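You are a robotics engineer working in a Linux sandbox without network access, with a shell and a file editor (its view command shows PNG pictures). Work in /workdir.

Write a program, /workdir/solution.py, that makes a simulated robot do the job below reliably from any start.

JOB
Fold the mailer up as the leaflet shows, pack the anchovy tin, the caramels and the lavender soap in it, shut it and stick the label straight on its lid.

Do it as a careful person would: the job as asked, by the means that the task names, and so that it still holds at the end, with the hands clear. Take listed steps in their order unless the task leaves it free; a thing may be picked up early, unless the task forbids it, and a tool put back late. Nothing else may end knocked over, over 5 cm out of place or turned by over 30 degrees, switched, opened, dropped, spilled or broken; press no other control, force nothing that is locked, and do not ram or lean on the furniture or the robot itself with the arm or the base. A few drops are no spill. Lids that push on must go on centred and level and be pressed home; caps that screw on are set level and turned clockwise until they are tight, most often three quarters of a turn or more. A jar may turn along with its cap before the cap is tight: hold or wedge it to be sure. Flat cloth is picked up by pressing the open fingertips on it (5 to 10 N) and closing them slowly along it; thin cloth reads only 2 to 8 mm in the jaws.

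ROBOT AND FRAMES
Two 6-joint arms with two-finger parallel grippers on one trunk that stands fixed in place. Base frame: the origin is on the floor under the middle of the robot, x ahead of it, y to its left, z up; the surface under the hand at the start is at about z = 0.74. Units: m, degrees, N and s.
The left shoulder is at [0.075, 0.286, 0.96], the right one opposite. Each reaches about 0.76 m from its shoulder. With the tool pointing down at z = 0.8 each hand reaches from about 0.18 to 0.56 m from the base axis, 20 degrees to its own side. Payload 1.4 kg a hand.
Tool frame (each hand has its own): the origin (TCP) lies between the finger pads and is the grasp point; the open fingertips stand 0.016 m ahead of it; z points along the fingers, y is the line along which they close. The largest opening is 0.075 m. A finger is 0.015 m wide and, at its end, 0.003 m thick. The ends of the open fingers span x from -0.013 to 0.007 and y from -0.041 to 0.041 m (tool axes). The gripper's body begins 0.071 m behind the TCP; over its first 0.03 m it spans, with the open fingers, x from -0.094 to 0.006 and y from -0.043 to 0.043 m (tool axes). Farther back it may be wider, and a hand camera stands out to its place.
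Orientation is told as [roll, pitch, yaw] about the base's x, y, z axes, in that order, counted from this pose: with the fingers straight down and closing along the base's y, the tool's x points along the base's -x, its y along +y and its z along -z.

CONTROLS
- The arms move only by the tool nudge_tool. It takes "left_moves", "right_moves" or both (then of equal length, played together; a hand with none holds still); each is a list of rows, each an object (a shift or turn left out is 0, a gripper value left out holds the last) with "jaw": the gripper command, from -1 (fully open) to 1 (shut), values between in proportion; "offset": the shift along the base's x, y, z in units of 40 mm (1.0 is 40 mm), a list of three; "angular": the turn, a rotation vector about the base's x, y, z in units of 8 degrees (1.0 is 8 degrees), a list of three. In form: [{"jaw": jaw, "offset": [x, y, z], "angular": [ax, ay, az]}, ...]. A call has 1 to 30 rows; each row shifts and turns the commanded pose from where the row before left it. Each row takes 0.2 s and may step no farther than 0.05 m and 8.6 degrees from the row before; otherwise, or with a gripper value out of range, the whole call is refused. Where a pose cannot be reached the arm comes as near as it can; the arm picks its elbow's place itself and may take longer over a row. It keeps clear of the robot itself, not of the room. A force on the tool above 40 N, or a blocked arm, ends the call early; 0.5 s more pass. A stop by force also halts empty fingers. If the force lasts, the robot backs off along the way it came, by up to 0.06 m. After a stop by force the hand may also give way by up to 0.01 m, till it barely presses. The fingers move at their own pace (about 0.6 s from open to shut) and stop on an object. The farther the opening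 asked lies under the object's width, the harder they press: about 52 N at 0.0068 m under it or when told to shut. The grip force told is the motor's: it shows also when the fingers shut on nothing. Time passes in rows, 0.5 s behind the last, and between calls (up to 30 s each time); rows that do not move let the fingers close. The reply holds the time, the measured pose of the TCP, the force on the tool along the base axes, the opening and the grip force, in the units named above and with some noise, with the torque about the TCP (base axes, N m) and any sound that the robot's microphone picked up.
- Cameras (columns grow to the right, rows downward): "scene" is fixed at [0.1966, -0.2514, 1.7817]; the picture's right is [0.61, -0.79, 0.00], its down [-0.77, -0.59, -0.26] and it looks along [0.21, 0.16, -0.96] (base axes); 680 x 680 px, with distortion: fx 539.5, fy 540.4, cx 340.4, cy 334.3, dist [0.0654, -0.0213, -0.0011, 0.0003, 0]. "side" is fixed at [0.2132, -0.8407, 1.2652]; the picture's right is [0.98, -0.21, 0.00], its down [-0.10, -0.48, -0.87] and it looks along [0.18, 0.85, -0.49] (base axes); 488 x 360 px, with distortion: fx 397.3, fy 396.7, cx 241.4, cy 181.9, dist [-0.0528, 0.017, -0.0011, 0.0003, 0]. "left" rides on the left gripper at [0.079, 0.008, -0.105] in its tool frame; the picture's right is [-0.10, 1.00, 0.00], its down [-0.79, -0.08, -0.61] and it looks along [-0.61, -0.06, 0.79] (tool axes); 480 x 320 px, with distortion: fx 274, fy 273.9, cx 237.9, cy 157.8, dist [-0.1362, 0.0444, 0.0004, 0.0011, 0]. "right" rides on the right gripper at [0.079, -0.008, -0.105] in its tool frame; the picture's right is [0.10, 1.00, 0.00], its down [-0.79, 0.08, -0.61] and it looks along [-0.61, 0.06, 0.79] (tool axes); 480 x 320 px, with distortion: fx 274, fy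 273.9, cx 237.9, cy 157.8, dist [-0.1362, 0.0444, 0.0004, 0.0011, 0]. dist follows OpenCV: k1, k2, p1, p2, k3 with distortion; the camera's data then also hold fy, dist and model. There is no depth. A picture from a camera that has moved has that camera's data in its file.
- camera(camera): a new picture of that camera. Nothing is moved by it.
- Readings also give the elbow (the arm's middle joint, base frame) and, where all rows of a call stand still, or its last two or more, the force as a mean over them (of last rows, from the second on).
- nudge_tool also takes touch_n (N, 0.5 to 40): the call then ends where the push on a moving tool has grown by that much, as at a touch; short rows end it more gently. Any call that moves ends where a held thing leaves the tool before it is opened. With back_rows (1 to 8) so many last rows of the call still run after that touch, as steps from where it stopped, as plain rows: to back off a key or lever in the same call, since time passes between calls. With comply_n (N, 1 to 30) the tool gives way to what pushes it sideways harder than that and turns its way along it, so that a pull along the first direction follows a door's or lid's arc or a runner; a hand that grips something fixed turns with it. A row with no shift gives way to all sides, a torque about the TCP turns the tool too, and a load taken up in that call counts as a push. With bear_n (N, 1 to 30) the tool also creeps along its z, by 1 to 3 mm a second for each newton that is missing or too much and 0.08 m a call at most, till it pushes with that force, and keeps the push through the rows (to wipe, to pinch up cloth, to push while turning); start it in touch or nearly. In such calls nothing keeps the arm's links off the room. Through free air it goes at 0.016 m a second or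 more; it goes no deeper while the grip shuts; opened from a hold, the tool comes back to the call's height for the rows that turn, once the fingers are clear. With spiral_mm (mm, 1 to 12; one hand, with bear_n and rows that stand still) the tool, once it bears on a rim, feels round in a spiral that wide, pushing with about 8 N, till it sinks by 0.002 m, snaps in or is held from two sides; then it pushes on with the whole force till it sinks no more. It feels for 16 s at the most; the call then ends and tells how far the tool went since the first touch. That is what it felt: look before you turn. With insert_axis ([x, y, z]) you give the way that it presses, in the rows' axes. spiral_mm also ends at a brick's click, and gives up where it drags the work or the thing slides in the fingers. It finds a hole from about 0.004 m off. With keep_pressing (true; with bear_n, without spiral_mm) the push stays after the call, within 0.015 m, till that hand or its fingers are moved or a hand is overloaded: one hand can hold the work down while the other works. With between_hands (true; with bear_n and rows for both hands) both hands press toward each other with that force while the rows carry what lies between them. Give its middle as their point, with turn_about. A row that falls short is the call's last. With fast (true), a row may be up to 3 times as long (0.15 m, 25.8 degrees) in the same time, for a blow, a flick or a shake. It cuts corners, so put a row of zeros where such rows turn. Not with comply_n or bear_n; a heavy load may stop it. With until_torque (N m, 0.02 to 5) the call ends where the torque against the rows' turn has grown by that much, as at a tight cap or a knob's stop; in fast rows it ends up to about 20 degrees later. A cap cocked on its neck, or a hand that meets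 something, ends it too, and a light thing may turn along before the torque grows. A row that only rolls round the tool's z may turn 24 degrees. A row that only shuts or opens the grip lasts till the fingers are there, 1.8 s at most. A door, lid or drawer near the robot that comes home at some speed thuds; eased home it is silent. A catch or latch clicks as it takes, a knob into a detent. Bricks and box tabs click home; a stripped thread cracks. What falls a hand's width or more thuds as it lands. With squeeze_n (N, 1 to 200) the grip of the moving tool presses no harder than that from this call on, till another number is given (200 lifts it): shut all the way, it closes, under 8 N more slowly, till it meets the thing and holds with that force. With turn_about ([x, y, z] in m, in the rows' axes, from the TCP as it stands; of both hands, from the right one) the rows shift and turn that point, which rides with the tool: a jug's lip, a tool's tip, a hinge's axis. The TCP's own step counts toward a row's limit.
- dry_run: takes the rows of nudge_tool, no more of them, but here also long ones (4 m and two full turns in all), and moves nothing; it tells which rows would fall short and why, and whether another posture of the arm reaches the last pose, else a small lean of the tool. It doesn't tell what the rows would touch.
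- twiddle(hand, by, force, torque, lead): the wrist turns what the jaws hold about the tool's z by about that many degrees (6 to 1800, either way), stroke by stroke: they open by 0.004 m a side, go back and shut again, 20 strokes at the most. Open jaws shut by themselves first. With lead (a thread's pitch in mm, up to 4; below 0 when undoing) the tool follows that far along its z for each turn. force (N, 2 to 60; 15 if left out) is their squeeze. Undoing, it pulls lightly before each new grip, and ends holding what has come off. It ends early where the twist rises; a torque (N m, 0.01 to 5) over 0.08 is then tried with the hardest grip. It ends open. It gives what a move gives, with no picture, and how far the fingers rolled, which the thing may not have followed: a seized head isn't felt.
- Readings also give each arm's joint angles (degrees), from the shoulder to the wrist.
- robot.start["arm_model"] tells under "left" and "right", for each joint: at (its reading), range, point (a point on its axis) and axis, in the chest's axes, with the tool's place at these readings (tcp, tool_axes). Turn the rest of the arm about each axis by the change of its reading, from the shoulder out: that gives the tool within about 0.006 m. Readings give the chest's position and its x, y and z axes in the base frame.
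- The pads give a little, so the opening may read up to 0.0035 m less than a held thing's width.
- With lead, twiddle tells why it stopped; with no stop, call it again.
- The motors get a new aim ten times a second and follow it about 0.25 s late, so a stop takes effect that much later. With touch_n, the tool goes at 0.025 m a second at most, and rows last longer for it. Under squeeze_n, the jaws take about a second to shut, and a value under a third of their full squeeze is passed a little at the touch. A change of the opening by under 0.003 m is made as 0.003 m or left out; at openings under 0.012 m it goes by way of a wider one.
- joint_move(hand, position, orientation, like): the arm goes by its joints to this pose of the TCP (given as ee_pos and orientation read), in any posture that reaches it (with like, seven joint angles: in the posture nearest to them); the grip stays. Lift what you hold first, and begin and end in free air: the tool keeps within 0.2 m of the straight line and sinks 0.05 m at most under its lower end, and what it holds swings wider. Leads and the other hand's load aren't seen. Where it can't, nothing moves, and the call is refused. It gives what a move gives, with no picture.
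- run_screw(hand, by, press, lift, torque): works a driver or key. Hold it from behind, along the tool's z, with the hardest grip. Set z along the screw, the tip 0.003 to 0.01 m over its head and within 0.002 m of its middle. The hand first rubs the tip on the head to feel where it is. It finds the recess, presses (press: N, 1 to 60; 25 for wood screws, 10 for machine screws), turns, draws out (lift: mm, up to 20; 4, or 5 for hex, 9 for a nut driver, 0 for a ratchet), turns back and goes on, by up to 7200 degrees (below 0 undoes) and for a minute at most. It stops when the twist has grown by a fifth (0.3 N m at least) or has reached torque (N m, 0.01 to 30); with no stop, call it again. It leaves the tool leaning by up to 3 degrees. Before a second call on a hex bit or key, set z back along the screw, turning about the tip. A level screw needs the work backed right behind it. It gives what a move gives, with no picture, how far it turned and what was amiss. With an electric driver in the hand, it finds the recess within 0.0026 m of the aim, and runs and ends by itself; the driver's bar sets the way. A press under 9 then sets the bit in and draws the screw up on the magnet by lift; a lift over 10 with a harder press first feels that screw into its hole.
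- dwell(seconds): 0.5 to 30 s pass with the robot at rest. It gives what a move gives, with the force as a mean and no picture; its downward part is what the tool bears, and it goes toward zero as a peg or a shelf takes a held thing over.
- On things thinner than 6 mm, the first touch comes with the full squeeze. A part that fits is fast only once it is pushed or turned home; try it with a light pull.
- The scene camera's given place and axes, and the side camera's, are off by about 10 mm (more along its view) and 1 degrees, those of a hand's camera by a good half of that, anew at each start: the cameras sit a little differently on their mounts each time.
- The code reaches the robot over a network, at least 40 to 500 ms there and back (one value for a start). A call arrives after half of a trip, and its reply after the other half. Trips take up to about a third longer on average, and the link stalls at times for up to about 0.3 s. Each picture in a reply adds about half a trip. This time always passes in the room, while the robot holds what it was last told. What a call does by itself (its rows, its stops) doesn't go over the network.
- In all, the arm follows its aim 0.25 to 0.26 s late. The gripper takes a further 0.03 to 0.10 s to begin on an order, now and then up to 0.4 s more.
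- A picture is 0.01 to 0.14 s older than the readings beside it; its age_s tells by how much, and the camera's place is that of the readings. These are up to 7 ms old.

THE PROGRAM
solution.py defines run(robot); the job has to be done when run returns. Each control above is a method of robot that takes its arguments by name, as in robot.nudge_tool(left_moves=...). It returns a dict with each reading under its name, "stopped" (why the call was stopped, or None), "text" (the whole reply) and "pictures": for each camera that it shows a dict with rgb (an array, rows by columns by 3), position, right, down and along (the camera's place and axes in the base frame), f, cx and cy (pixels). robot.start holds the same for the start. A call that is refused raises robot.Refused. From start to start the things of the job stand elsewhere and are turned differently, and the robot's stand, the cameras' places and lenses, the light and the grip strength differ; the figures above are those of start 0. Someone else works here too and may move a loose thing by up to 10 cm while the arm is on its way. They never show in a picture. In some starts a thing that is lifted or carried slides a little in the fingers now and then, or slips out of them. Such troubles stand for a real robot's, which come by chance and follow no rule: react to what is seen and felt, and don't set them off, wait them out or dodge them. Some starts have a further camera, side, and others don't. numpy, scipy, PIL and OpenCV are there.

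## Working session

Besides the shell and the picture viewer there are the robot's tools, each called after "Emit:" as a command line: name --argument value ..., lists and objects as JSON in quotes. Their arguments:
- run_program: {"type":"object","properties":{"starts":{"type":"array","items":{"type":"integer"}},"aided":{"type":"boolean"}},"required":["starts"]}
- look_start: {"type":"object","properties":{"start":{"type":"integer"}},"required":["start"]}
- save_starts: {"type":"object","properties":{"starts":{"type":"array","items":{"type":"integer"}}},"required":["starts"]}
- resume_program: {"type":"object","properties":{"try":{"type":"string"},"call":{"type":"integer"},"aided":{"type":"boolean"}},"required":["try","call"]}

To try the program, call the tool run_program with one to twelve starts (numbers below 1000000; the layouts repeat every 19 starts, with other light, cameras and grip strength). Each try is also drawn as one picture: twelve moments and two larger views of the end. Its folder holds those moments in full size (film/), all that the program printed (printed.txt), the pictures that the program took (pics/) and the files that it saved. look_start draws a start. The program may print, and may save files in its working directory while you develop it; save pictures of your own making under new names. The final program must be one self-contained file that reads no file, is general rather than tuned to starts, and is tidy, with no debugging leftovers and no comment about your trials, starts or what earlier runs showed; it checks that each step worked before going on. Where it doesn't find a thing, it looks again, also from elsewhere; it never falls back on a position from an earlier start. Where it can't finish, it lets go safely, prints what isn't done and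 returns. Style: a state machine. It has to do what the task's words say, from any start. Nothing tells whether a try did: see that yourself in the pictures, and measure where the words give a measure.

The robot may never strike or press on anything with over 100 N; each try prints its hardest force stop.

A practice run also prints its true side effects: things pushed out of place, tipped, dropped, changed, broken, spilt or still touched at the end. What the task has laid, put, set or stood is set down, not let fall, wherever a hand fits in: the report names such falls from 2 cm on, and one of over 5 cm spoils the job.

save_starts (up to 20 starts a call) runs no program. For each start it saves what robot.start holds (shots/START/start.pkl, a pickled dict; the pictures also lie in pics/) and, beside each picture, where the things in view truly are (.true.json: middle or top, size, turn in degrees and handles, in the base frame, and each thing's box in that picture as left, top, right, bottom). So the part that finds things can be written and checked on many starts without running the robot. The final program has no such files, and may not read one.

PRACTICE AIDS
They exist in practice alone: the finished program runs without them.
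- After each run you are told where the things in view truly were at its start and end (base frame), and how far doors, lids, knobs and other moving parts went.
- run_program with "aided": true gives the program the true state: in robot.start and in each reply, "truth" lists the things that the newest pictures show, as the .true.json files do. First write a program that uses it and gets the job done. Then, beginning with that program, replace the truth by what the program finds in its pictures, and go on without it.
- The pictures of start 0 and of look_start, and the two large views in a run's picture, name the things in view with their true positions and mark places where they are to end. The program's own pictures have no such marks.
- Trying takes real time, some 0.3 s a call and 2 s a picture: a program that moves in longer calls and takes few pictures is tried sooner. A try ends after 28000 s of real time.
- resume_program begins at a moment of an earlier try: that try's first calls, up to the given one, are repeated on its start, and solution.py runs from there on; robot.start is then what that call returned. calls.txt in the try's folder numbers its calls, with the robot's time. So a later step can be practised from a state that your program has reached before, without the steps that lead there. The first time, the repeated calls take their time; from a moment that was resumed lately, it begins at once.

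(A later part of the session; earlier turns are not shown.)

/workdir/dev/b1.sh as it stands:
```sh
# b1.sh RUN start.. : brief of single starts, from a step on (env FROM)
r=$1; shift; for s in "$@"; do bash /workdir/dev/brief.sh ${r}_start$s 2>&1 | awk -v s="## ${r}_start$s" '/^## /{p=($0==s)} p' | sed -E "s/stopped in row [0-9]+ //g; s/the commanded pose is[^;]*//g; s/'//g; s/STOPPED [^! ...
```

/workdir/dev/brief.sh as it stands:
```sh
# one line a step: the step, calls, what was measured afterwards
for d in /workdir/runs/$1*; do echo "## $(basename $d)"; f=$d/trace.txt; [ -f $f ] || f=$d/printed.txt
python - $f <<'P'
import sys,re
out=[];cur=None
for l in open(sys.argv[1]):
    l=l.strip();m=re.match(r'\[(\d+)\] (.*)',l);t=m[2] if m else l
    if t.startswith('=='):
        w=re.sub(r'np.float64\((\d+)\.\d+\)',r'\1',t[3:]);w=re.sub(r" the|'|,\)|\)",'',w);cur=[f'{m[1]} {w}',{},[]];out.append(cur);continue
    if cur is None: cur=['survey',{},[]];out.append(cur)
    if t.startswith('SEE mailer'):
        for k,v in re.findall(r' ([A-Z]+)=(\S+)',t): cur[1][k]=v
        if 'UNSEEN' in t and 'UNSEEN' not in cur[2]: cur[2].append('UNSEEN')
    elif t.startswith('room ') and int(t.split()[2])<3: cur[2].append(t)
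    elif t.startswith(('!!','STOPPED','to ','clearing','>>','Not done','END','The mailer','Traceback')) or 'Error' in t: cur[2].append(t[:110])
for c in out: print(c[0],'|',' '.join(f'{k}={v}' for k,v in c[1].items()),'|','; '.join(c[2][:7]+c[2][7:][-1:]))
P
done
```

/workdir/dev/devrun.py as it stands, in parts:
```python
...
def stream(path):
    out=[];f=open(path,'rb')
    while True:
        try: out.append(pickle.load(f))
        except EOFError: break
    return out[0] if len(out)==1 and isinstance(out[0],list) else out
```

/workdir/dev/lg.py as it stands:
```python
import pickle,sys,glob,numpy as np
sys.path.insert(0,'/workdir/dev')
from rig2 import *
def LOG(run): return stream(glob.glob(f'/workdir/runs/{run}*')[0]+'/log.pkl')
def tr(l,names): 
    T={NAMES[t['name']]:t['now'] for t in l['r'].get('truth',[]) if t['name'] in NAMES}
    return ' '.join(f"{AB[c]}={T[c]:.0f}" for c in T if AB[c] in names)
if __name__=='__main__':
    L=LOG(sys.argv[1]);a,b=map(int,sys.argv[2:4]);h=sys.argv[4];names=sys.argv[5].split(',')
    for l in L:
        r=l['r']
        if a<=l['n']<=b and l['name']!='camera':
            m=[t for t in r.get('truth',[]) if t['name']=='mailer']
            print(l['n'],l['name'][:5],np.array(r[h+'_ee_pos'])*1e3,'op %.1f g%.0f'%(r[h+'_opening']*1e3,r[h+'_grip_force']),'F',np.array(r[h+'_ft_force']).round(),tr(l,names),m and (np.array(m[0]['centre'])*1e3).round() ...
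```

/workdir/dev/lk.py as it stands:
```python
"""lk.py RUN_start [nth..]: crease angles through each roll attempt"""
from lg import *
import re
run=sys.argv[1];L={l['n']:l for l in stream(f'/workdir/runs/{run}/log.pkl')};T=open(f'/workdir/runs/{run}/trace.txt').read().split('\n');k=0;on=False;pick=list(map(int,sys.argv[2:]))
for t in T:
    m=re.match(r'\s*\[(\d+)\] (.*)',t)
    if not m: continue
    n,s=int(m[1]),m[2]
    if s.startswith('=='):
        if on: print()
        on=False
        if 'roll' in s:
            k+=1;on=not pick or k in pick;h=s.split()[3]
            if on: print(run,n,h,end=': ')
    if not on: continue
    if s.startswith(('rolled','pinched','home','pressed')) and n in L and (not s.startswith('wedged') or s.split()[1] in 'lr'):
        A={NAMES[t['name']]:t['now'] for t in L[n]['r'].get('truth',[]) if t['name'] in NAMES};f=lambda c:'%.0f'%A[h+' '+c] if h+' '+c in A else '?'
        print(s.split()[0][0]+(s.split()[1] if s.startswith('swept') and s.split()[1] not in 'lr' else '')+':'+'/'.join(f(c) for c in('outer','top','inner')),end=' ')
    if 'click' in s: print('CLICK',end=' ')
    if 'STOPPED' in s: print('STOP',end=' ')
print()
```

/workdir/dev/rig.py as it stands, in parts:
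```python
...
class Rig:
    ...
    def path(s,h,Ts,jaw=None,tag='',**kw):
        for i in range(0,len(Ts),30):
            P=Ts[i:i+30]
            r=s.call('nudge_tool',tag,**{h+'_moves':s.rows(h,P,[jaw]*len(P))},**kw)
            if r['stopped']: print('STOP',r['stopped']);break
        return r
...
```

```bash
cd /workdir; cat > dev/clk2.py <<'EOF'
"""Every stretch in which a side is rolled in (T+I>170): best T, front/back wall angle then, force"""
import glob,pickle,sys,numpy as np
sys.path.insert(0,'/workdir/dev')
from devrun import stream
for f in sorted(glob.glob('/workdir/runs/*/log.pkl')):
    if int(f.split('/')[-2][:3])<45: continue
    try: L=stream(f)
    except Exception as e: continue
    yaw=0;W={}
    cur={h:[] for h in('left','right')};done=set()
    def flush(h):
        c=cur[h];cur[h]=[]
        if len(c)<3: return
        b=max(c,key=lambda r:r[1]);fz=max(r[2] for r in c)
        print(f.split('/')[-2],c[0][0],h[0],'T0=%.0f Tmax=%.0f'%(c[0][1],b[1]),'Fz %.0f'%fz,'F=%s B=%s'%tuple('%.0f%s'%(v[0],'' if abs(v[1]-b[0])<4 else '?') if v else '-' for v in b[3]),'ears',b[4],'CLICK' if h in done else '')
    for l in L:
        if not isinstance(l,dict) or 'r' not in l: continue
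        tr={t['name']:t for t in l['r'].get('truth',[])}
        if 'mailer' in tr: yaw=np.radians(tr['mailer']['yaw']+90)
        for n,t in tr.items():
            w=n.split()
            if n in('mailer front wall','mailer back wall'): W[w[1]]=(t['now'],l['n'])
            elif w[-1]=='ear':
                W[n]=t['now']
                if f'mailer {w[2]} wall' not in tr and abs(t['axis'][2])>0.3:
                    a=np.array(t['axis'])*np.sign(t['axis'][2]);W[w[2]]=(np.degrees(np.arctan2(a[2],(a[0]*np.cos(yaw)+a[1]*np.sin(yaw))*(1 if w[2]=='back' else -1))),l['n'])
        for h in cur:
            if h in done: continue
            T,I=[tr.get(f'mailer {h} {n}',{}).get('now') for n in('wall top','inner wall')]
            if T is None or I is None: continue
            if T+I>172:
                cur[h].append((l['n'],T,l['r'].get(h+'_ft_force',[0,0,0])[2],(W.get('front'),W.get('back')),[round(W.get(f'mailer {h} {e} ear',0)) for e in('front','back')]))
                if 'click' in l['r']['text']: done.add(h);flush(h)
            elif T+I<140: flush(h)
    for h in cur: flush(h)
EOF
python dev/clk2.py
```

```text
045_start5 399 r T0=70 Tmax=70 Fz 0 F=86 B=84 ears [90, 0] 
046_start5 399 r T0=70 Tmax=70 Fz 31 F=83 B=83 ears [90, 90] 
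048_start5 391 r T0=70 Tmax=80 Fz 13 F=87 B=85 ears [90, 0] CLICK
049_start5 398 r T0=80 Tmax=80 Fz 28 F=87 B=85 ears [90, 0] 
050_start5 407 r T0=80 Tmax=80 Fz 27 F=88 B=87 ears [90, 0] 
051_start5 486 l T0=56 Tmax=61 Fz 27 F=88 B=88 ears [90, 90] 
051_start5 407 r T0=80 Tmax=92 Fz 27 F=88 B=88 ears [90, 0] 
052_start5 485 l T0=69 Tmax=70 Fz 26 F=87 B=87 ears [90, 90] 
052_start5 475 r T0=92 Tmax=92 Fz 25 F=88 B=- ears [90, 0] 
054_start5 487 l T0=69 Tmax=81 Fz 26 F=89 B=89 ears [90, 0] CLICK
054_start5 485 r T0=92 Tmax=92 Fz 25 F=88 B=88 ears [90, 90] CLICK
055_start5 499 l T0=81 Tmax=94 Fz 26 F=89 B=89 ears [90, 0] 
055_start5 499 r T0=92 Tmax=92 Fz 2 F=89 B=89 ears [90, 90] 
056_start5 499 l T0=81 Tmax=94 Fz 25 F=89 B=- ears [90, 0] 
056_start5 499 r T0=92 Tmax=92 Fz 2 F=89 B=- ears [0, 0] 
057_start5 499 l T0=81 Tmax=94 Fz 25 F=89 B=- ears [90, 0] 
057_start5 499 r T0=92 Tmax=92 Fz 3 F=89 B=- ears [0, 0] 
058_start5 499 l T0=81 Tmax=94 Fz 26 F=89 B=- ears [90, 0] 
058_start5 499 r T0=92 Tmax=92 Fz 10 F=89 B=- ears [0, 0] 
059_start5 590 l T0=93 Tmax=94 Fz 20 F=90 B=91 ears [90, 0] 
059_start5 590 r T0=92 Tmax=93 Fz 22 F=89 B=89 ears [0, 0] 
060_start5 590 l T0=93 Tmax=94 Fz 20 F=90 B=91 ears [0, 0] 
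061_start5 590 l T0=93 Tmax=94 Fz 20 F=90 B=89 ears [0, 0] 
062_start5 706 l T0=93 Tmax=93 Fz 1 F=90 B=90 ears [0, 0] 
063_start5 706 l T0=93 Tmax=93 Fz 1 F=89 B=90 ears [90, 0] 
064_start5 684 l T0=93 Tmax=94 Fz 22 F=90 B=89 ears [0, 0] 
065_start5 751 l T0=93 Tmax=93 Fz 1 F=89 B=- ears [0, 0] 
066_start5 766 l T0=93 Tmax=93 Fz 1 F=89 B=91 ears [0, 0] 
066_start5 766 r T0=92 Tmax=92 Fz 3 F=89 B=91 ears [0, 0] 
067_start5 790 l T0=93 Tmax=93 Fz 0 F=89 B=91 ears [0, 0] 
067_start5 790 r T0=92 Tmax=92 Fz 5 F=89 B=91 ears [90, 0] 
075_start2 732 r T0=69 Tmax=69 Fz 28 F=91 B=87 ears [90, 90] 
075_start5 648 r T0=73 Tmax=81 Fz 17 F=89 B=87 ears [90, 90] CLICK
076_start0 700 r T0=69 Tmax=72 Fz 26 F=91 B=85 ears [90, 90] 
076_start0 803 l T0=71 Tmax=80 Fz 30 F=87 B=87 ears [90, 90] 
076_start2 732 r T0=63 Tmax=63 Fz 30 F=91 B=82 ears [90, 90] 
076_start2 789 r T0=57 Tmax=61 Fz 28 F=91 B=84 ears [90, 90] 
076_start2 848 r T0=57 Tmax=60 Fz 26 F=91 B=86 ears [90, 90] 
076_start5 585 r T0=62 Tmax=62 Fz 28 F=91 B=84 ears [90, 90] 
076_start5 642 r T0=57 Tmax=61 Fz 29 F=91 B=85 ears [90, 90] 
076_start5 698 r T0=57 Tmax=61 Fz 30 F=91 B=85 ears [90, 90] 
076_start9 659 r T0=73 Tmax=80 Fz 28 F=91 B=88 ears [90, 90] CLICK
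076_start9 768 l T0=72 Tmax=80 Fz 29 F=91 B=88 ears [90, 90] CLICK
077_start11 691 r T0=58 Tmax=81 Fz 20 F=87 B=87 ears [90, 90] CLICK
077_start11 886 l T0=72 Tmax=72 Fz 8 F=88 B=88 ears [90, 85] 
077_start13 859 r T0=60 Tmax=64 Fz 24 F=86 B=82 ears [90, 90] 
077_start13 903 r T0=53 Tmax=80 Fz 17 F=87 B=87 ears [90, 90] CLICK
077_start13 1100 l T0=66 Tmax=69 Fz 13 F=88 B=89 ears [90, 84] 
077_start2 776 r T0=67 Tmax=71 Fz 18 F=87 B=83 ears [90, 90] 
077_start2 824 r T0=64 Tmax=64 Fz 8 F=91 B=84 ears [90, 90] 
077_start5 577 r T0=56 Tmax=64 Fz 22 F=88 B=82 ears [90, 90] 
077_start6 668 r T0=56 Tmax=63 Fz 23 F=86 B=82 ears [90, 90] 
077_start6 719 r T0=58 Tmax=70 Fz 21 F=85 B=86 ears [90, 90] 
077_start7 674 r T0=50 Tmax=65 Fz 20 F=86 B=87 ears [90, 90] 
077_start7 723 r T0=59 Tmax=68 Fz 13 F=86 B=83 ears [90, 90] 
077_start8 837 r T0=74 Tmax=82 Fz 17 F=87 B=87 ears [90, 90] CLICK
077_start9 595 r T0=67 Tmax=80 Fz 19 F=87 B=84 ears [90, 90] CLICK
079_start5 576 r T0=52 Tmax=70 Fz 36 F=91 B=83 ears [90, 90] 
```

```bash
cd /workdir; ls runs/077_start2 | grep -v ctx_; for s in 2 5 6 7 8 9 11 13; do echo "-- $s"; grep -E "== (stand|raise the back|fold the right front|raise the right side|roll)|SEE mailer.* (F|B)=" runs/077_start$s/trace.txt | grep -oE "== .*|\b(F|B)=[0-9]+(\([0-9]+\))?" | tr '\n' ' ' | sed 's/== /\n/g' | cut -c1-170 | grep -v "^$" | head -12; done; grep -n "STIFF\|GAIN\|KP" src/a_motion.py | head
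```

```text
calls.txt
film
film.png
log.pkl
looks.pkl
pics
printed.txt
solution.py
trace.txt
-- 2
B=10(9) F=38(38) B=33(33) 
raise the back wall ('left', 105) B=53(53) 
stand the back wall up ('left', 150) B=85(85) 
stand the front wall up ('right', 152) F=86(86) 
fold the right front ear in ('right', 'front', 142) F=82(82) B=82(82) B=80(79) B=78(77) 
raise the right side ('right',) 
roll the right side in ('right', 3) F=81(92) B=81(80) F=87(87) B=85(83) 
roll the right side in ('right', 3) F=91(92) F=91(83) F=91(83) F=86(83) F=83(83) B=79 
roll the right side in ('right', 3) 
-- 5
B=9(9) F=39(38) B=33(33) 
raise the back wall ('left', 105) B=53(53) 
stand the back wall up ('left', 150) B=85 
stand the front wall up ('right', 152) F=86(86) 
fold the right front ear in ('right', 'front', 142) F=83(83) B=80 B=76 
raise the right side ('right',) 
roll the right side in ('right', 3) F=82(92) B=79(79) F=87(87) B=83 
roll the right side in ('right', 3) F=87(92) B=86 
roll the right side in ('right', 3) F=93(92) F=87(87) 
-- 6
B=9(9) F=41(40) B=33(33) 
raise the back wall ('left', 105) B=52(52) B=49(48) 
stand the back wall up ('left', 150) B=85 
stand the front wall up ('left', 152) F=84(85) 
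fold the right front ear in ('right', 'front', 142) F=80(80) B=81 B=77 
raise the right side ('right',) 
roll the right side in ('right', 3) F=80(90) B=77(86) F=80(90) B=77(86) B=79 
roll the right side in ('right', 3) F=81(92) F=86(85) B=83 
roll the right side in ('right', 3) F=86(92) B=85(84) 
-- 7
B=9(9) F=44(44) B=33(33) 
raise the back wall ('left', 105) B=53(53) 
stand the back wall up ('right', 150) B=85 
stand the front wall up ('right', 152) F=85(85) 
fold the right front ear in ('right', 'front', 142) F=80(80) B=82(81) B=79 B=77(75) 
raise the right side ('right',) 
roll the right side in ('right', 3) F=79(90) B=77(87) F=79(90) B=77(87) B=79(78) 
roll the right side in ('right', 3) F=80(92) B=86(88) F=85(85) 
roll the right side in ('right', 3) F=86(92) B=84(83) 
-- 8
B=21(1) B=20(1) B=20(1) F=40 B=42 F=3 B=0 F=1(0) B=16(16) F=37(37) B=33(32) 
raise the back wall ('left', 105) B=54(53) 
stand the back wall up ('left', 150) B=85 
stand the front wall up ('right', 152) F=85(85) 
fold the right front ear in ('right', 'front', 142) F=82(81) B=80(80) B=76(75) 
raise the right side ('right',) 
roll the right side in ('right', 3) F=82(92) B=83(83) F=86(86) 
roll the right side in ('right', 3) F=86(92) F=90(88) B=90(88) 
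roll the left side in ('left', 3) 
-- 9
B=10(10) F=41(41) B=33(33) 
raise the back wall ('right', 105) B=53(52) 
stand the back wall up ('right', 150) B=87(87) 
stand the front wall up ('right', 152) F=86(86) 
fold the right front ear in ('right', 'front', 142) F=81(81) B=79(78) 
raise the right side ('right',) 
roll the right side in ('right', 3) F=86(92) F=90(88) B=90(88) 
roll the left side in ('left', 3) 
roll the left side in ('left', 3) 
roll the left side in ('left', 3) 
-- 11
B=9(10) F=47(47) B=33(33) 
raise the back wall ('left', 105) B=53(52) B=49(48) 
stand the back wall up ('left', 150) B=85(84) 
stand the front wall up ('right', 152) F=86(87) 
fold the right front ear in ('right', 'front', 142) F=82(82) F=79(80) B=77(76) 
raise the right side ('right',) F=82(80) 
roll the right side in ('right', 3) F=82(92) B=76(86) F=87(87) B=84 
roll the right side in ('right', 3) F=92(92) F=90(88) B=90(88) 
roll the left side in ('left', 3) 
roll the left side in ('left', 3) 
roll the left side in ('left', 3) 
-- 13
B=10(9) F=47(47) B=33(33) 
raise the back wall ('left', 105) B=53(52) B=50(49) B=48(47) 
stand the back wall up ('left', 150) B=85 
stand the front wall up ('left', 152) F=85(85) 
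fold the right front ear in ('right', 'front', 142) F=81(81) B=80 
raise the right side ('right',) B=77(76) 
roll the right side in ('right', 12) F=84(92) B=83 
roll the right side in ('right', 12) F=84(92) F=90(88) B=90(88) 
roll the left side in ('left', 3) 
roll the left side in ('left', 3) 
roll the left side in ('left', 3) 
133:STIFFNESS = np.array([80.0, 80, 80, 10, 10, 10])
271:        give = self.levers(q).T @ self.push / STIFFNESS
284:        torque = (self.wanted() - self.q) * STIFFNESS + levers.T @ self.push
285:        trust = 1 / (FRICTION * STIFFNESS)
```

```bash
cd /workdir; sed -n 1,456p src/a_motion.py
```

```text
import re
from collections import Counter, namedtuple
from contextlib import suppress
from types import SimpleNamespace

import numpy as np
import cv2
from scipy.spatial.transform import Rotation

HANDS = ("left", "right")
SIDE = {"left": 1.0, "right": -1.0}
OTHER = {"left": "right", "right": "left"}
TABLE = 0.74
OPEN, SHUT = -1.0, 1.0


class Trouble(Exception):
    """A step that could not be done."""


# ---------------------------------------------------------------- geometry

def length(v):
    return np.linalg.norm(v, axis=-1)


def unit(v):
    v = np.asarray(v, float)
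    return v / length(v)[..., None]


def turn(v):
    """Rotation matrix of a rotation vector."""
    return cv2.Rodrigues(np.asarray(v, float))[0]


def rx(degrees):
    return turn([np.radians(degrees), 0, 0])


def ry(degrees):
    return turn([0, np.radians(degrees), 0])


def rz(degrees):
    return turn([0, 0, np.radians(degrees)])


def frame(p=(0, 0, 0), R=np.eye(3)):
    T = np.eye(4)
    T[:3, :3] = R
    T[:3, 3] = p
    return T


def inverse(T):
    return frame(-T[:3, :3].T @ T[:3, 3], T[:3, :3].T)


def place(T, points):
    """Points as moved by a pose, or by each of a stack of poses."""
    shift = T[..., :3, 3] if T.ndim == 2 or np.ndim(points) == 1 else T[..., None, :3, 3]
    return np.asarray(points, float) @ np.swapaxes(T[..., :3, :3], -1, -2) + shift


def gap(A, B):
    """Shift and rotation vector that lead from pose B to pose A."""
    R = A[:3, :3] @ B[:3, :3].T
    axis = np.array([R[2, 1] - R[1, 2], R[0, 2] - R[2, 0], R[1, 0] - R[0, 1]]) / 2
    sine = np.sqrt(axis @ axis)
    angle = np.arctan2(sine, (np.trace(R) - 1) / 2)
    if angle > 3.0:
        return np.r_[A[:3, 3] - B[:3, 3], Rotation.from_matrix(R).as_rotvec()]
    return np.r_[A[:3, 3] - B[:3, 3], axis * (angle / sine if sine > 1e-9 else 1.0)]


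def moved(T, step):
    return frame(T[:3, 3] + step[:3], turn(step[3:]) @ T[:3, :3])


def shifted(T, shift):
    return frame(T[:3, 3] + shift, T[:3, :3])


def wrap(degrees, period=360.0):
    return (degrees + period / 2) % period - period / 2


def heading(T):
    return np.degrees(np.arctan2(T[1, 0], T[0, 0]))


def on_table(x, y, yaw):
    return frame([x, y, TABLE], rz(yaw))


DOWN = np.diag([-1.0, 1.0, -1.0])
TIP = np.array([0.001, 0.0, 0.016])


def aim(yaw=0.0, ahead=0.0, leftward=0.0):
    """Tool axes: fingers down, turned by yaw, then swung so that they point ahead and to the left."""
    return turn(np.radians([leftward, -ahead, 0])) @ rz(yaw) @ DOWN


def tip_at(point, R, tip=TIP):
    """The tool pose that puts a point of the tool, by default its tip, on a point."""
    return frame(np.asarray(point, float) - R @ tip, R)


def attitude(R):
    """The angles of aim that give these tool axes."""
    axis = np.cross([0, 0, -1.0], R[:, 2])
    sine = np.linalg.norm(axis)
    swing = axis * (np.arctan2(sine, -R[2, 2]) / sine if sine > 1e-9 else 1.0)
    return np.array([heading(turn(-swing) @ R @ DOWN), -np.degrees(swing[1]), np.degrees(swing[0])])


def line(A, B, step=0.03, swing=5.0):
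    """Poses from A to B with the tip on a straight line; the wrist never turns round the back."""
    a, b = place(A, TIP), place(B, TIP)
    first, change = attitude(A[:3, :3]), attitude(B[:3, :3]) - attitude(A[:3, :3])
    n = int(max(1, np.ceil(np.linalg.norm(b - a) / step), np.ceil(np.linalg.norm(change * [0.7, 1, 1]) / swing)))
    return [tip_at(a + (b - a) * k / n, aim(*(first + change * k / n))) for k in range(1, n + 1)]


# ---------------------------------------------------------------- arms

JOINTS = [0, 1, 3, 4, 5, 6]
WRIST = np.array([-0.044, 0.0, -0.1663, 1.0])  # where the last two axes meet, in the tool's frame
FRICTION = np.radians([0.35, 1.35, 1.15, 0.85, 0.8, 0.85])
SAG = np.radians([0.0, 0.0, 0.3, -0.1, 0.0, 0.0])
STIFFNESS = np.array([80.0, 80, 80, 10, 10, 10])
WRIST_SAG = np.radians([0, 0, 0, 1.0, 1.5, 0])
# Errors of an arm: joint zeros, gear ratios, give under weight, backlash, foot, camera mount.
ERROR_SIZES = np.r_[[0.03] * 6, [0.012] * 6, [0, 0.002, 0.003, 0.01, 0.01, 0], [0.002] * 6,
                    [0.003] * 3, [0.006] * 3, [0.005] * 3, [0.01] * 3] + 1e-9


class Arm:
    """Kinematics of one arm, its calibration, and the state of its command."""

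    contact = TIP
    adrift = False

    def __init__(self, name, start):
        model, chest = start["arm_model"][name], np.array(start["chest position"])
        self.name = name
        self.zero = np.radians(model["at"])[JOINTS]
        self.limits = np.radians(model["range"])[JOINTS]
        self.points = np.array(model["point"])[JOINTS] + chest
        self.axes = np.array([unit(model["axis"][j]) for j in JOINTS])
        self.lines = np.stack([np.c_[self.points, np.ones(6)], np.c_[self.axes, np.zeros(6)]], -1)
        self.twists = np.zeros((6, 4, 4))
        self.twists[:, :3, :3] = np.cross(self.axes[:, None], -np.eye(3))
        self.twists[:, :3, 3] = np.cross(self.points, self.axes)
        self.tool = frame(model["tcp"] + chest, Rotation.from_matrix(np.transpose(model["tool_axes"])).as_matrix())
        self.middle = np.radians([30, 35, 85, 55, 90, 0])
        self.errors = np.zeros(len(ERROR_SIZES))
        self.lead = np.c_[-SAG, FRICTION]
        self.doubt = np.tile(np.eye(2) * np.radians(0.4) ** 2, (6, 1, 1))
        self.read(start)
        self.restart()

    def chain(self, q):
        """The tool's pose, and a point and the direction of each joint's axis; q may be a stack."""
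        angles = (q - self.zero)[..., None, None]
        turns = np.eye(4) + np.sin(angles) * self.twists + (1 - np.cos(angles)) * (self.twists @ self.twists)
        for j in range(1, 6):
            turns[..., j, :, :] = turns[..., j - 1, :, :] @ turns[..., j, :, :]
        lines = turns @ self.lines
        return turns[..., 5, :, :] @ self.tool, lines[..., :3, 0], lines[..., :3, 1]

    def posture(self, T):
        """The joints, elbow up, for a stack of poses; beyond its reach the elbow comes out below zero."""
        T = inverse(self.foot(self.errors)) @ T
        s, z = SIDE[self.name], T[..., :3, 2]
        wrist = T[..., :3, :] @ WRIST - [0.06, s * 0.3, 0.96]
        swing = np.arctan2(wrist[..., 1], wrist[..., 0])
        ahead = np.stack([np.cos(swing), np.sin(swing), 0 * swing], -1)
        across = np.stack([-np.sin(swing), np.cos(swing), 0 * swing], -1)
        pitch = np.arctan2(-z[..., 2], (z * ahead).sum(-1))
        out = (wrist * ahead).sum(-1) - 0.02 - 0.074 * np.cos(pitch)
        up = wrist[..., 2] + 0.074 * np.sin(pitch)
        upper, fore, kink = 0.264, np.hypot(0.245, 0.06), np.arctan2(0.06, 0.245)
        cosine = (out ** 2 + up ** 2 - upper ** 2 - fore ** 2) / (2 * upper * fore)
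        bend = np.arccos(np.clip(cosine, -1, 1))
        shoulder = np.arctan2(out, up) - np.arctan2(fore * np.sin(bend), upper + fore * np.cos(bend))
        elbow = bend + kink - 3 * np.maximum(cosine - 1, 0)
        top = ahead * np.sin(pitch)[..., None] + np.cos(pitch)[..., None] * [0, 0, 1.0]
        roll = np.arctan2((T[..., :3, 1] * top).sum(-1), -(T[..., :3, 0] * top).sum(-1))
        sway = np.arcsin(np.clip((z * across).sum(-1), -1, 1))
        return np.stack([-s * swing, shoulder, elbow, pitch - shoulder - elbow + np.pi / 2, np.pi / 2 + s * sway, -s * roll], -1)

    def jacobian(self, q):
        T, points, axes = self.chain(q)
        r = T[:3, 3] - points
        return T, np.vstack([(axes[:, [1, 2, 0]] * r[:, [2, 0, 1]] - axes[:, [2, 0, 1]] * r[:, [1, 2, 0]]).T, axes.T])

    def weight(self, q):
        """Rough torque of the arm's weight about each joint."""
        T, points, axes = self.chain(q)
        centres = np.vstack([points[0], (points[1:5] + points[2:6]) / 2, place(T, [-0.035, 0, -0.11])])
        masses = 9.81 * np.array([0, 1.4, 1.0, 0.45, 0.4, 0.7])
        moments = np.cumsum((centres * masses[:, None])[::-1], 0)[::-1] - points * np.cumsum(masses[::-1])[::-1, None]
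        return axes[:, 1] * moments[:, 0] - axes[:, 0] * moments[:, 1]

    def joint_errors(self, errors, q, weight, play):
        return errors[:6] + errors[6:12] * (q - self.middle) + errors[12:18] * weight + errors[18:24] * play

    @staticmethod
    def foot(errors):
        return frame(errors[24:27], turn(errors[27:30]))

    def true_pose(self, errors, q, weight, play):
        return self.foot(errors) @ self.chain(q + self.joint_errors(errors, q, weight, play))[0]

    def recalibrate(self, errors):
        """Take new errors; the arm stays where it is."""
        self.errors = errors
        self.goal = self.true_pose(errors, self.goal_q, self.weight(self.goal_q), 0)

    def solve(self, T):
        """Joint readings at which the tool truly has the pose T."""
        q, T = self.posture(T), inverse(self.foot(self.errors)) @ T
        if self.room(q) > -10:
            now, J = self.jacobian(q)
            q = q + np.linalg.solve(J.T @ J + 1e-6 * np.eye(6), J.T @ gap(T, now))
        return q - self.joint_errors(self.errors, q - self.errors[:6], self.weight(q), 0)

    def room(self, q):
        """Degrees left to the nearest joint limit, or to the stretched elbow."""
        return np.degrees(np.minimum(np.minimum(q - self.limits[:, 0], self.limits[:, 1] - q).min(-1), q[..., 2] - np.radians(20)))

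    def slack(self, q):
        """Room (m) to the end of the reach and to the joints' limits, where a degree counts as 3 mm."""
        return np.minimum((self.room(q - self.errors[:6]) - 2.5) * 0.003, 0.516 * (1 - np.cos((q[..., 2] - 0.24) / 2)) - 0.008)

    def read(self, reply):
        R = Rotation.from_euler("xyz", reply[self.name + "_orientation"], degrees=True).as_matrix() @ DOWN
        self.read_pose = frame(reply[self.name + "_ee_pos"], R)
        q = np.radians(reply[self.name + "_joint angles"])[JOINTS]
        T, J = self.jacobian(q)
        trust = np.array([10, 10, 10, 1, 1, 1.0])
        J = J * trust[:, None]
        self.q = q + np.linalg.solve(J.T @ J + np.eye(6), J.T @ (gap(self.read_pose, T) * trust))
        self.opening = reply[self.name + "_opening"]
        self.force = np.array(reply[self.name + "_ft_force"])

    @property
    def pose(self):
        return self.true_pose(self.errors, self.q, self.weight(self.q), self.play)

    @property
    def tip(self):
        return place(self.pose, TIP)

    def restart(self):
        """Take the command to stand where the arm is."""
        self.command, self.goal_q = self.read_pose.copy(), self.q.copy()
        self.play, self.push, self.before = np.zeros(6), np.zeros(3), self.q.copy()
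        self.goal = self.pose

    def wanted(self):
        return self.goal_q - self.errors[18:24] * self.play

    def order(self):
        """The command that leads the joints by their friction, their sag and the push that is asked."""
        q = self.wanted()
        lead = self.lead[:, 0] + self.play * self.lead[:, 1] - WRIST_SAG * self.weight(q)
        give = self.levers(q).T @ self.push / STIFFNESS
        shares = np.linspace(0, 1, 41)
        trails = length((lead + np.outer(shares, give)) @ self.jacobian(q)[1][:3].T)
        give *= shares[trails < 0.058 + 0.0037 * length(self.push)].max(initial=0.0)  # an arm that trails by more counts as blocked
        return self.chain(np.clip(q + lead + give, self.limits[:, 0] + 0.04, self.limits[:, 1] - 0.04))[0]

    def levers(self, q):
        T, points, axes = self.chain(q)
        return np.cross(axes, place(T, self.contact) - points).T

    def felt(self):
        """The force with which the tip pushes, from how far the joints are held back."""
        levers = self.levers(self.q)
        torque = (self.wanted() - self.q) * STIFFNESS + levers.T @ self.push
        trust = 1 / (FRICTION * STIFFNESS)
        return np.linalg.lstsq(levers.T * trust[:, None], torque * trust, rcond=None)[0]

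    def plan(self, path, push=None):
        """The commands for a path of true poses; push is one force to ramp to, or one for each pose."""
        push = np.zeros(3) if push is None else np.asarray(push, float)
        pushes = push if push.ndim == 2 else np.linspace(self.push, push, len(path) + 1)[1:]
        joints, commands = [self.solve(T) for T in path], []
        if self.room(np.array(joints)).min() < min(1.5, self.room(self.goal_q) - 0.5):
            raise Trouble(f"the {self.name} hand can't reach {np.round(path[-1][:3, 3], 3)}")
        for T, q, self.push in zip(path, joints, pushes):
            self.play = np.clip(self.play + (q - self.goal_q) / np.radians(0.15), -1, 1)
            self.goal, self.goal_q = T, q
            commands.append(self.order())
        return commands

    def learn(self):
        """After a move in free air: refine by how much each joint has to be led."""
        miss, went = self.wanted() - self.q, self.q - self.before
        drift = np.radians(0.04 + 0.15 * min(1.0, np.abs(went).max() / 0.3)) ** 2
        for j in range(6):
            self.doubt[j] += np.eye(2) * drift
            sliding = went[j] * self.play[j] > np.radians(0.15)
            if abs(self.play[j]) > 0.9 and (sliding or miss[j] * self.play[j] > 0) and abs(miss[j]) < 0.05:
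                row = np.array([1.0, self.play[j]])
                gain = self.doubt[j] @ row / (row @ self.doubt[j] @ row + np.radians(0.13) ** 2)
                self.lead[j] = np.clip(self.lead[j] + gain * miss[j], [-0.017, 0.0], [0.017, 0.044])
                self.doubt[j] -= np.outer(gain, row @ self.doubt[j])

    def correct(self):
        """The command that takes up what the joints still lack."""
        miss = self.wanted() - self.q
        self.play = np.where(np.abs(miss) > np.radians([0.1, 0.15, 0.15, 0.25, 0.25, 0.4]), np.sign(miss), self.play)
        return self.order()

    def miss(self):
        return gap(self.goal, self.pose)


class Hands:
    """Moves both arms along paths of true tool poses."""

    carrying = False

    def __init__(self, robot):
        self.robot = robot
        self.arms = {h: Arm(h, robot.start) for h in HANDS}
        self.reply = robot.start
        self.heard = ""

    def __getitem__(self, hand):
        return self.arms[hand]

    def call(self, tool, **arguments):
        reply = getattr(self.robot, tool)(**arguments)
        self.heard += "".join(row for row in reply["text"].splitlines() if row.startswith("heard"))
        if "left_ee_pos" in reply:
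            self.reply = reply
            for arm in self.arms.values():
                arm.read(reply)
        return reply

    def send(self, commands, jaws=None, free=False, **options):
        """Play lists of commands, one for each hand that moves; free says that they end in free air."""
        count = max(len(c) for c in commands.values())
        commands = {h: [self[h].command] + c + c[-1:] * (count - len(c)) for h, c in commands.items()}
        jaws = {h: np.pad(np.atleast_1d(j), (0, count), "edge") for h, j in (jaws or {}).items() if j is not None}
        rows = []
        for k in range(count):
            steps = {h: gap(c[k + 1], c[k]) for h, c in commands.items()}
            parts = int(max(max(length(s[:3]) / 0.048, length(s[3:]) / 0.145) for s in steps.values())) + 1
            rows += [{h: (s / parts, {"jaw": float(jaws[h][k])} if h in jaws else {}) for h, s in steps.items()}] * parts
        for h in commands:
            self[h].before = self[h].q.copy()
        while rows:
            played = self.play(rows[:30], **options)
            if played is None:
                if max(length(gap(c[-1], self[h].command) * [1, 1, 1, 0.2, 0.2, 0.2]) for h, c in commands.items()) > 0.04:
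                    raise Trouble("an arm fell short of its path")
                break
            rows = rows[played:]
        for h in commands:
            if free and not self[h].adrift:
                self[h].learn()

    def play(self, rows, **options):
        """Play rows, each a step and a jaw for the hands that move. Gives how many are done, or None if one fell short.

        Card that springs from between the fingers stops the arms; they then take up their commands again.
        """
        reply = self.call("nudge_tool", **{h + "_moves": [{"offset": (row[h][0][:3] / 0.04).tolist(), **row[h][1],
                                                           "angular": (np.degrees(row[h][0][3:]) / 8).tolist()} for row in rows]
                                           for h in rows[0]}, **options)
        stop = reply["stopped"]
        short = re.search(r"(\w+) hand out of reach.*?row (\d+).*?short by ([\d.]+) m", reply["text"])
        last = re.search(r"row (\d+)", stop or "")
        played = int(last[1] if last else short[2] if short else len(rows))
        for h in rows[0]:
            for k, row in enumerate(rows[:played], 1):
                lost = float(short[3]) if short and short[1] == h and k == played else 0.0
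                self[h].command = moved(self[h].command, row[h][0] * max(0.0, 1 - lost / (length(row[h][0][:3]) + 1e-9)))
        for h, arm in self.arms.items():
            arm.adrift |= bool(stop or short and h in rows[0])
        if stop and (self.carrying or "left the tool" not in stop):
            for arm in self.arms.values():
                arm.restart()
            raise Trouble(stop)
        if stop:
            commands = {h: [arm.command] for h, arm in self.arms.items()}
            for arm in self.arms.values():
                arm.command = arm.read_pose.copy()
            self.send(commands)
        return None if short and not stop else played

    def ease(self, hand):
        """Take the lead out of the command: the hand stays where it is, and pushes no more."""
        arm, command = self[hand], self[hand].command
        arm.restart()
        arm.command = command
        self.send({hand: line(command, arm.order(), 0.015) + [arm.order()] * 2})

    def anchor(self, hand):
        """In free air: make sure that the command stands where it is thought to."""
        arm = self[hand]
        angles = Rotation.from_matrix(arm.command[:3, :3] @ DOWN).as_euler("xyz", degrees=True)
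        try:
            self.call("joint_move", hand=hand, position=arm.command[:3, 3].tolist(), orientation=angles.tolist(),
                      like=self.reply[hand + "_joint angles"])
            arm.adrift = False
        except self.robot.Refused:
            arm.adrift = True

    def follow(self, paths, jaws=None, rest=0, pushes=None, **options):
        commands = {h: self[h].plan(path, (pushes or {}).get(h)) for h, path in paths.items()}
        self.send({h: c + c[-1:] * rest for h, c in commands.items()}, jaws, **options)

    def go(self, hand, *poses, step=0.03, jaw=None, rest=0, push=None, **options):
        """Straight lines through the poses, slowly over the last stretch."""
        path = [self[hand].goal]
        for T in poses:
            path += line(path[-1], T, step)
        path[-1:] = line(path[-2], path[-1], 0.0101)
        self.follow({hand: path[1:]}, {hand: jaw}, rest, {hand: push}, **options)

    def press(self, hand, push, rows=3):
        """Stay, and push with this force."""
        self.follow({hand: [self[hand].goal] * rows}, pushes={hand: push})

    def settle(self, hand, within=0.0012, tries=3):
        """In free air: correct the command till the tip is where it should be."""
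        arm = self[hand]
        for _ in range(tries):
            miss = arm.miss()
            if np.linalg.norm(miss[:3]) < within and np.linalg.norm(miss[3:]) < 0.015:
                break
            self.send({hand: [arm.correct()] * 2}, free=True)

    def limber(self):
        """Rock all joints a little, to learn their friction."""
        middle = {h: np.clip(arm.goal_q, arm.limits[:, 0] + 0.12, arm.limits[:, 1] - 0.12) for h, arm in self.arms.items()}
        for sign in (1, -1, 1, -1):
            paths = {}
            for h, arm in self.arms.items():
                end = middle[h] + sign * np.radians([2, 2, -2, 2, 2, 2])
                paths[h] = [arm.true_pose(arm.errors, q, arm.weight(q), 0) for q in np.linspace(arm.goal_q, end, 5)[1:]]
            self.follow(paths, rest=1, free=True)

    def grip(self, hand, jaw, **options):
        self.send({hand: [self[hand].command] * 2}, {hand: jaw}, **options)

    def picture(self, camera):
        return self.call("camera", camera=camera)["pictures"][camera]
```

```bash
cd /workdir; for s in 8 9 11 13; do python dev/lk.py 077_start$s | cut -c1-260; done; FROM="roll the right" W=200 dev/b1.sh 077 8 9 11 13 2>&1 | cut -c1-200 | head -70
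```

```text
077_start8 760 right: r:51/4/24 r:72/4/24 r:90/7/28 r:90/15/38 r:90/27/44 r:90/35/44 
077_start8 809 right: r:51/47/57 r:51/47/57 r:58/47/57 r:70/47/57 r:77/39/76 r:80/23/95 STOP STOP CLICK 
077_start8 983 left: h:?/?/? r:18/24/23 r:19/27/23 r:20/29/23 r:19/33/23 r:3/38/23 r:5/33/22 

077_start9 569 right: r:52/5/21 r:71/6/22 r:90/10/26 r:90/20/34 r:90/41/36 r:90/56/36 CLICK 
077_start9 671 left: h:?/?/23 r:52/4/23 r:72/5/23 r:90/10/29 r:90/17/36 r:90/40/39 r:90/57/39 
077_start9 718 left: h:?/58/? r:49/58/37 r:49/58/37 r:59/60/37 r:72/59/37 r:82/74/45 r:84/68/59 STOP 
077_start9 768 left: h:?/?/? r:50/57/39 r:50/57/39 r:58/58/39 r:70/61/40 STOP r:79/56/66 r:83/43/87 STOP 
077_start11 614 right: r:52/8/19 r:71/8/20 r:90/11/23 r:90/22/33 r:90/46/35 r:90/56/35 
077_start11 663 right: r:51/56/39 r:51/56/39 r:59/56/39 r:71/57/39 r:79/64/47 STOP r:84/39/90 STOP CLICK STOP 
077_start11 806 left: h:?/?/12 r:52/8/12 r:72/9/12 r:90/13/15 r:90/24/21 r:90/52/22 r:90/66/22 
077_start11 853 left: h:?/?/? r:51/58/36 r:51/58/36 r:59/58/36 r:69/58/36 r:80/74/41 STOP r:84/53/78 STOP STOP 
077_start11 904 left: h:?/?/? r:50/56/57 r:50/56/57 r:67/56/57 r:83/56/57 r:79/49/73 r:78/-14/130 
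077_start13 825 right: r:51/6/23 r:70/6/23 r:90/9/26 r:90/17/34 r:90/38/38 r:90/52/39 
077_start13 876 right: r:51/35/70 r:51/35/70 r:56/35/70 r:68/35/70 r:77/30/85 r:78/18/99 CLICK 
077_start13 977 left: h:?/?/15 r:53/4/15 r:74/4/15 r:90/11/22 r:90/19/28 r:90/43/28 r:90/54/28 
077_start13 1024 left: h:?/?/? r:46/58/37 r:46/58/37 r:46/58/37 r:78/58/36 r:80/73/43 r:81/63/59 STOP STOP 
077_start13 1075 left: h:?/?/? r:50/57/43 r:50/57/43 r:57/57/43 r:69/58/43 r:76/59/59 r:77/53/67 STOP 
bash: line 387: dev/b1.sh: Permission denied
```

```bash
cd /workdir; FROM="roll the right" W=180 bash dev/b1.sh 077 9 11 2>&1 | cut -c1-180 | head -60; grep -n "" runs/077_start9/trace.txt | sed -n '/== roll the left/,+45p' | cut -c1-170 | head -50
```

```text
## 077_start9
## 077_start11
513:  [671] == roll the left side in ('left', 3)
514:  [672] room r 11
515:  [676] locate mailer 259 0.98
516:  [676] SEE mailer  390 1 y-1.7 err -11 1 0.3 LI=14(23) RT=90(80) RI=90(99) 0.2s
517:  [678] home r [ -9.7 -93.3  60.1] miss [5.7 1.3 6.9] felt [ -0.6  -0.9 -19.2]
518:  [679] room l 26
519:  [682] locate mailer 166 0.90
520:  [682] SEE mailer  390 -0 y-1.7 err -11 -0 0.3 LT=13(4) LI=13(23) 0.2s
521:  [684] rolled [150, 76, 189, 37] 0.055 l [ -8.9 167.2  55.6] miss [0.9 2.3 0.9] felt [-0.3  0.4  0.8]
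522:  [685] rolled [122, 85, 161, 46] 0.055 l [-11.2 140.1  63.9] miss [3.2 1.4 1.6] felt [-0.3 -0.7 -0.3]
523:  [686] rolled [92, 85, 131, 46] 0.0547 l [-13.7 111.1  63.4] miss [5.7 0.4 2.1] felt [-0.  -1.6 -0.7]
524:  [687] rolled [86, 80, 116, 50] 0.0425 l [-13.4 105.3  63.4] miss [ 5.4 -4.3  1.6] felt [ 1.7 -6.1 -5.7]
525:  [688] rolled [85, 71, 103, 48] 0.0298 l [-13.9  94.9  61.4] miss [ 5.9 -0.9 -1.9] felt [ 2.5 -6.1 -7.8]
526:  [689] rolled [85, 64, 100, 42] 0.0278 l [-13.4  91.6  57. ] miss [ 5.4  0.9 -4. ] felt [ 1.7 -4.5 -8.5]
527:  [692] room r 12
528:  [693] wedged l [-13.6  91.4  57.2] miss [ 5.6  1.1 -4.2] felt [ 1.6 -4.9 -9.4]
529:  [694] swept r [-7.6 77.3 20. ] miss [-0.4  9.7 -2.4] felt [ 1.5  6.9 -4.5]
530:  [695] swept 6 r [-7.7 78.4 20.6] miss [-0.3  8.6 -3. ] felt [ 1.4  9.6 -4.1]
531:  [695] wedged 6 l [-13.6  94.   50.5] miss [ 5.6 -1.5  2.5] felt [ 0.9 -6.9 -8.1]
532:  [696] swept 10 r [-7.6 80.6 21.2] miss [-0.4  6.4 -3.6] felt [ 1.3 13.1 -3.5]
533:  [696] wedged 8 l [-13.6  94.   49.9] miss [ 5.6 -1.5  3.1] felt [ 0.6 -8.7 -9.8]
534:  [697] swept 7 r [-7.  79.7 20.5] miss [-1.   7.3 -2.9] felt [ 1.3 10.3 -3.6]
535:  [697] wedged 14 l [-13.9  94.8  47.8] miss [ 5.9 -2.3  5.2] felt [  0.5  -9.  -15.5]
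536:  [698] swept 2 r [-6.5 78.5 19.9] miss [-1.5  8.5 -2.3] felt [ 1.2  5.5 -3.6]
537:  [698] wedged 6 l [-13.2  94.7  49.6] miss [ 5.2 -2.2  3.4] felt [ 0.7 -5.5 -8.1]
538:  [699] swept 3 r [-6.5 78.7 19.8] miss [-1.5  8.3 -2.2] felt [ 1.1  6.3 -3.3]
539:  [699] wedged 20 l [-16.4  95.   45.4] miss [ 8.4 -2.5  7.6] felt [  0.4  -8.5 -20.9]
540:  [700] swept 5 r [-6.8 79.2 20.2] miss [-1.2  7.8 -2.6] felt [ 1.   8.1 -3. ]
541:  [700] wedged 6 l [-13.4  94.5  49.2] miss [ 5.4 -2.   3.8] felt [ 0.5 -6.5 -8.3]
542:  [701] swept 15 r [-6.  85.  22.8] miss [-2.   2.  -5.2] felt [ 1.  17.3 -2.3]
543:  [701] wedged 7 l [-12.6  95.5  49.5] miss [ 4.6 -3.   3.5] felt [  0.6 -11.5  -9.9]
544:  [702] swept 9 r [-5.1 83.6 21.8] miss [-2.9  3.4 -4.2] felt [ 0.9 11.5 -2.3]
545:  [702] wedged 12 l [-12.7  96.4  48.3] miss [ 4.7 -3.9  4.7] felt [  0.7 -10.8 -14.8]
546:  [703] swept 2 r [-4.5 81.3 20.6] miss [-3.5  5.7 -3. ] felt [ 0.8  4.8 -2.3]
547:  [703] wedged 8 l [-12.   96.8  48.6] miss [ 4.  -4.3  4.4] felt [  0.7  -7.2 -11. ]
548:  [704] swept 4 r [-4.6 81.8 20.8] miss [-3.4  5.2 -3.2] felt [ 0.9  6.8 -2.4]
549:  [704] wedged 26 l [-17.   97.4  43.3] miss [ 9.  -4.9  9.7] felt [  0.6 -11.8 -27.7]
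550:  [705] swept 0 r [-3.6 80.  20.2] miss [-4.4  7.  -2.6] felt [ 0.7  3.  -2.2]
551:  [705] wedged 6 l [-11.9  96.9  49. ] miss [ 3.9 -4.4  4. ] felt [ 0.7 -6.  -9.1]
552:  [711] room l 88
553:  [713] room r 90
554:  [718] locate mailer 413 0.83
555:  [718] SEE mailer  400 -2 y0.5 err -11 -0 0.5 LO=52(49) LT=32(58) LI=63(37) 0.3s
556:  [718] scan left outer 52 52 1
557:  [718] scan left top 32 36 1
558:  [718] scan left inner 63 60 4
563:  [718] == roll the left side in ('left', 3)
564:  [719] room r 11
565:  [723] locate mailer 241 0.91
566:  [723] SEE mailer  400 -2 y0.6 err -11 0 0.6 LT=36(58) 0.2s
```

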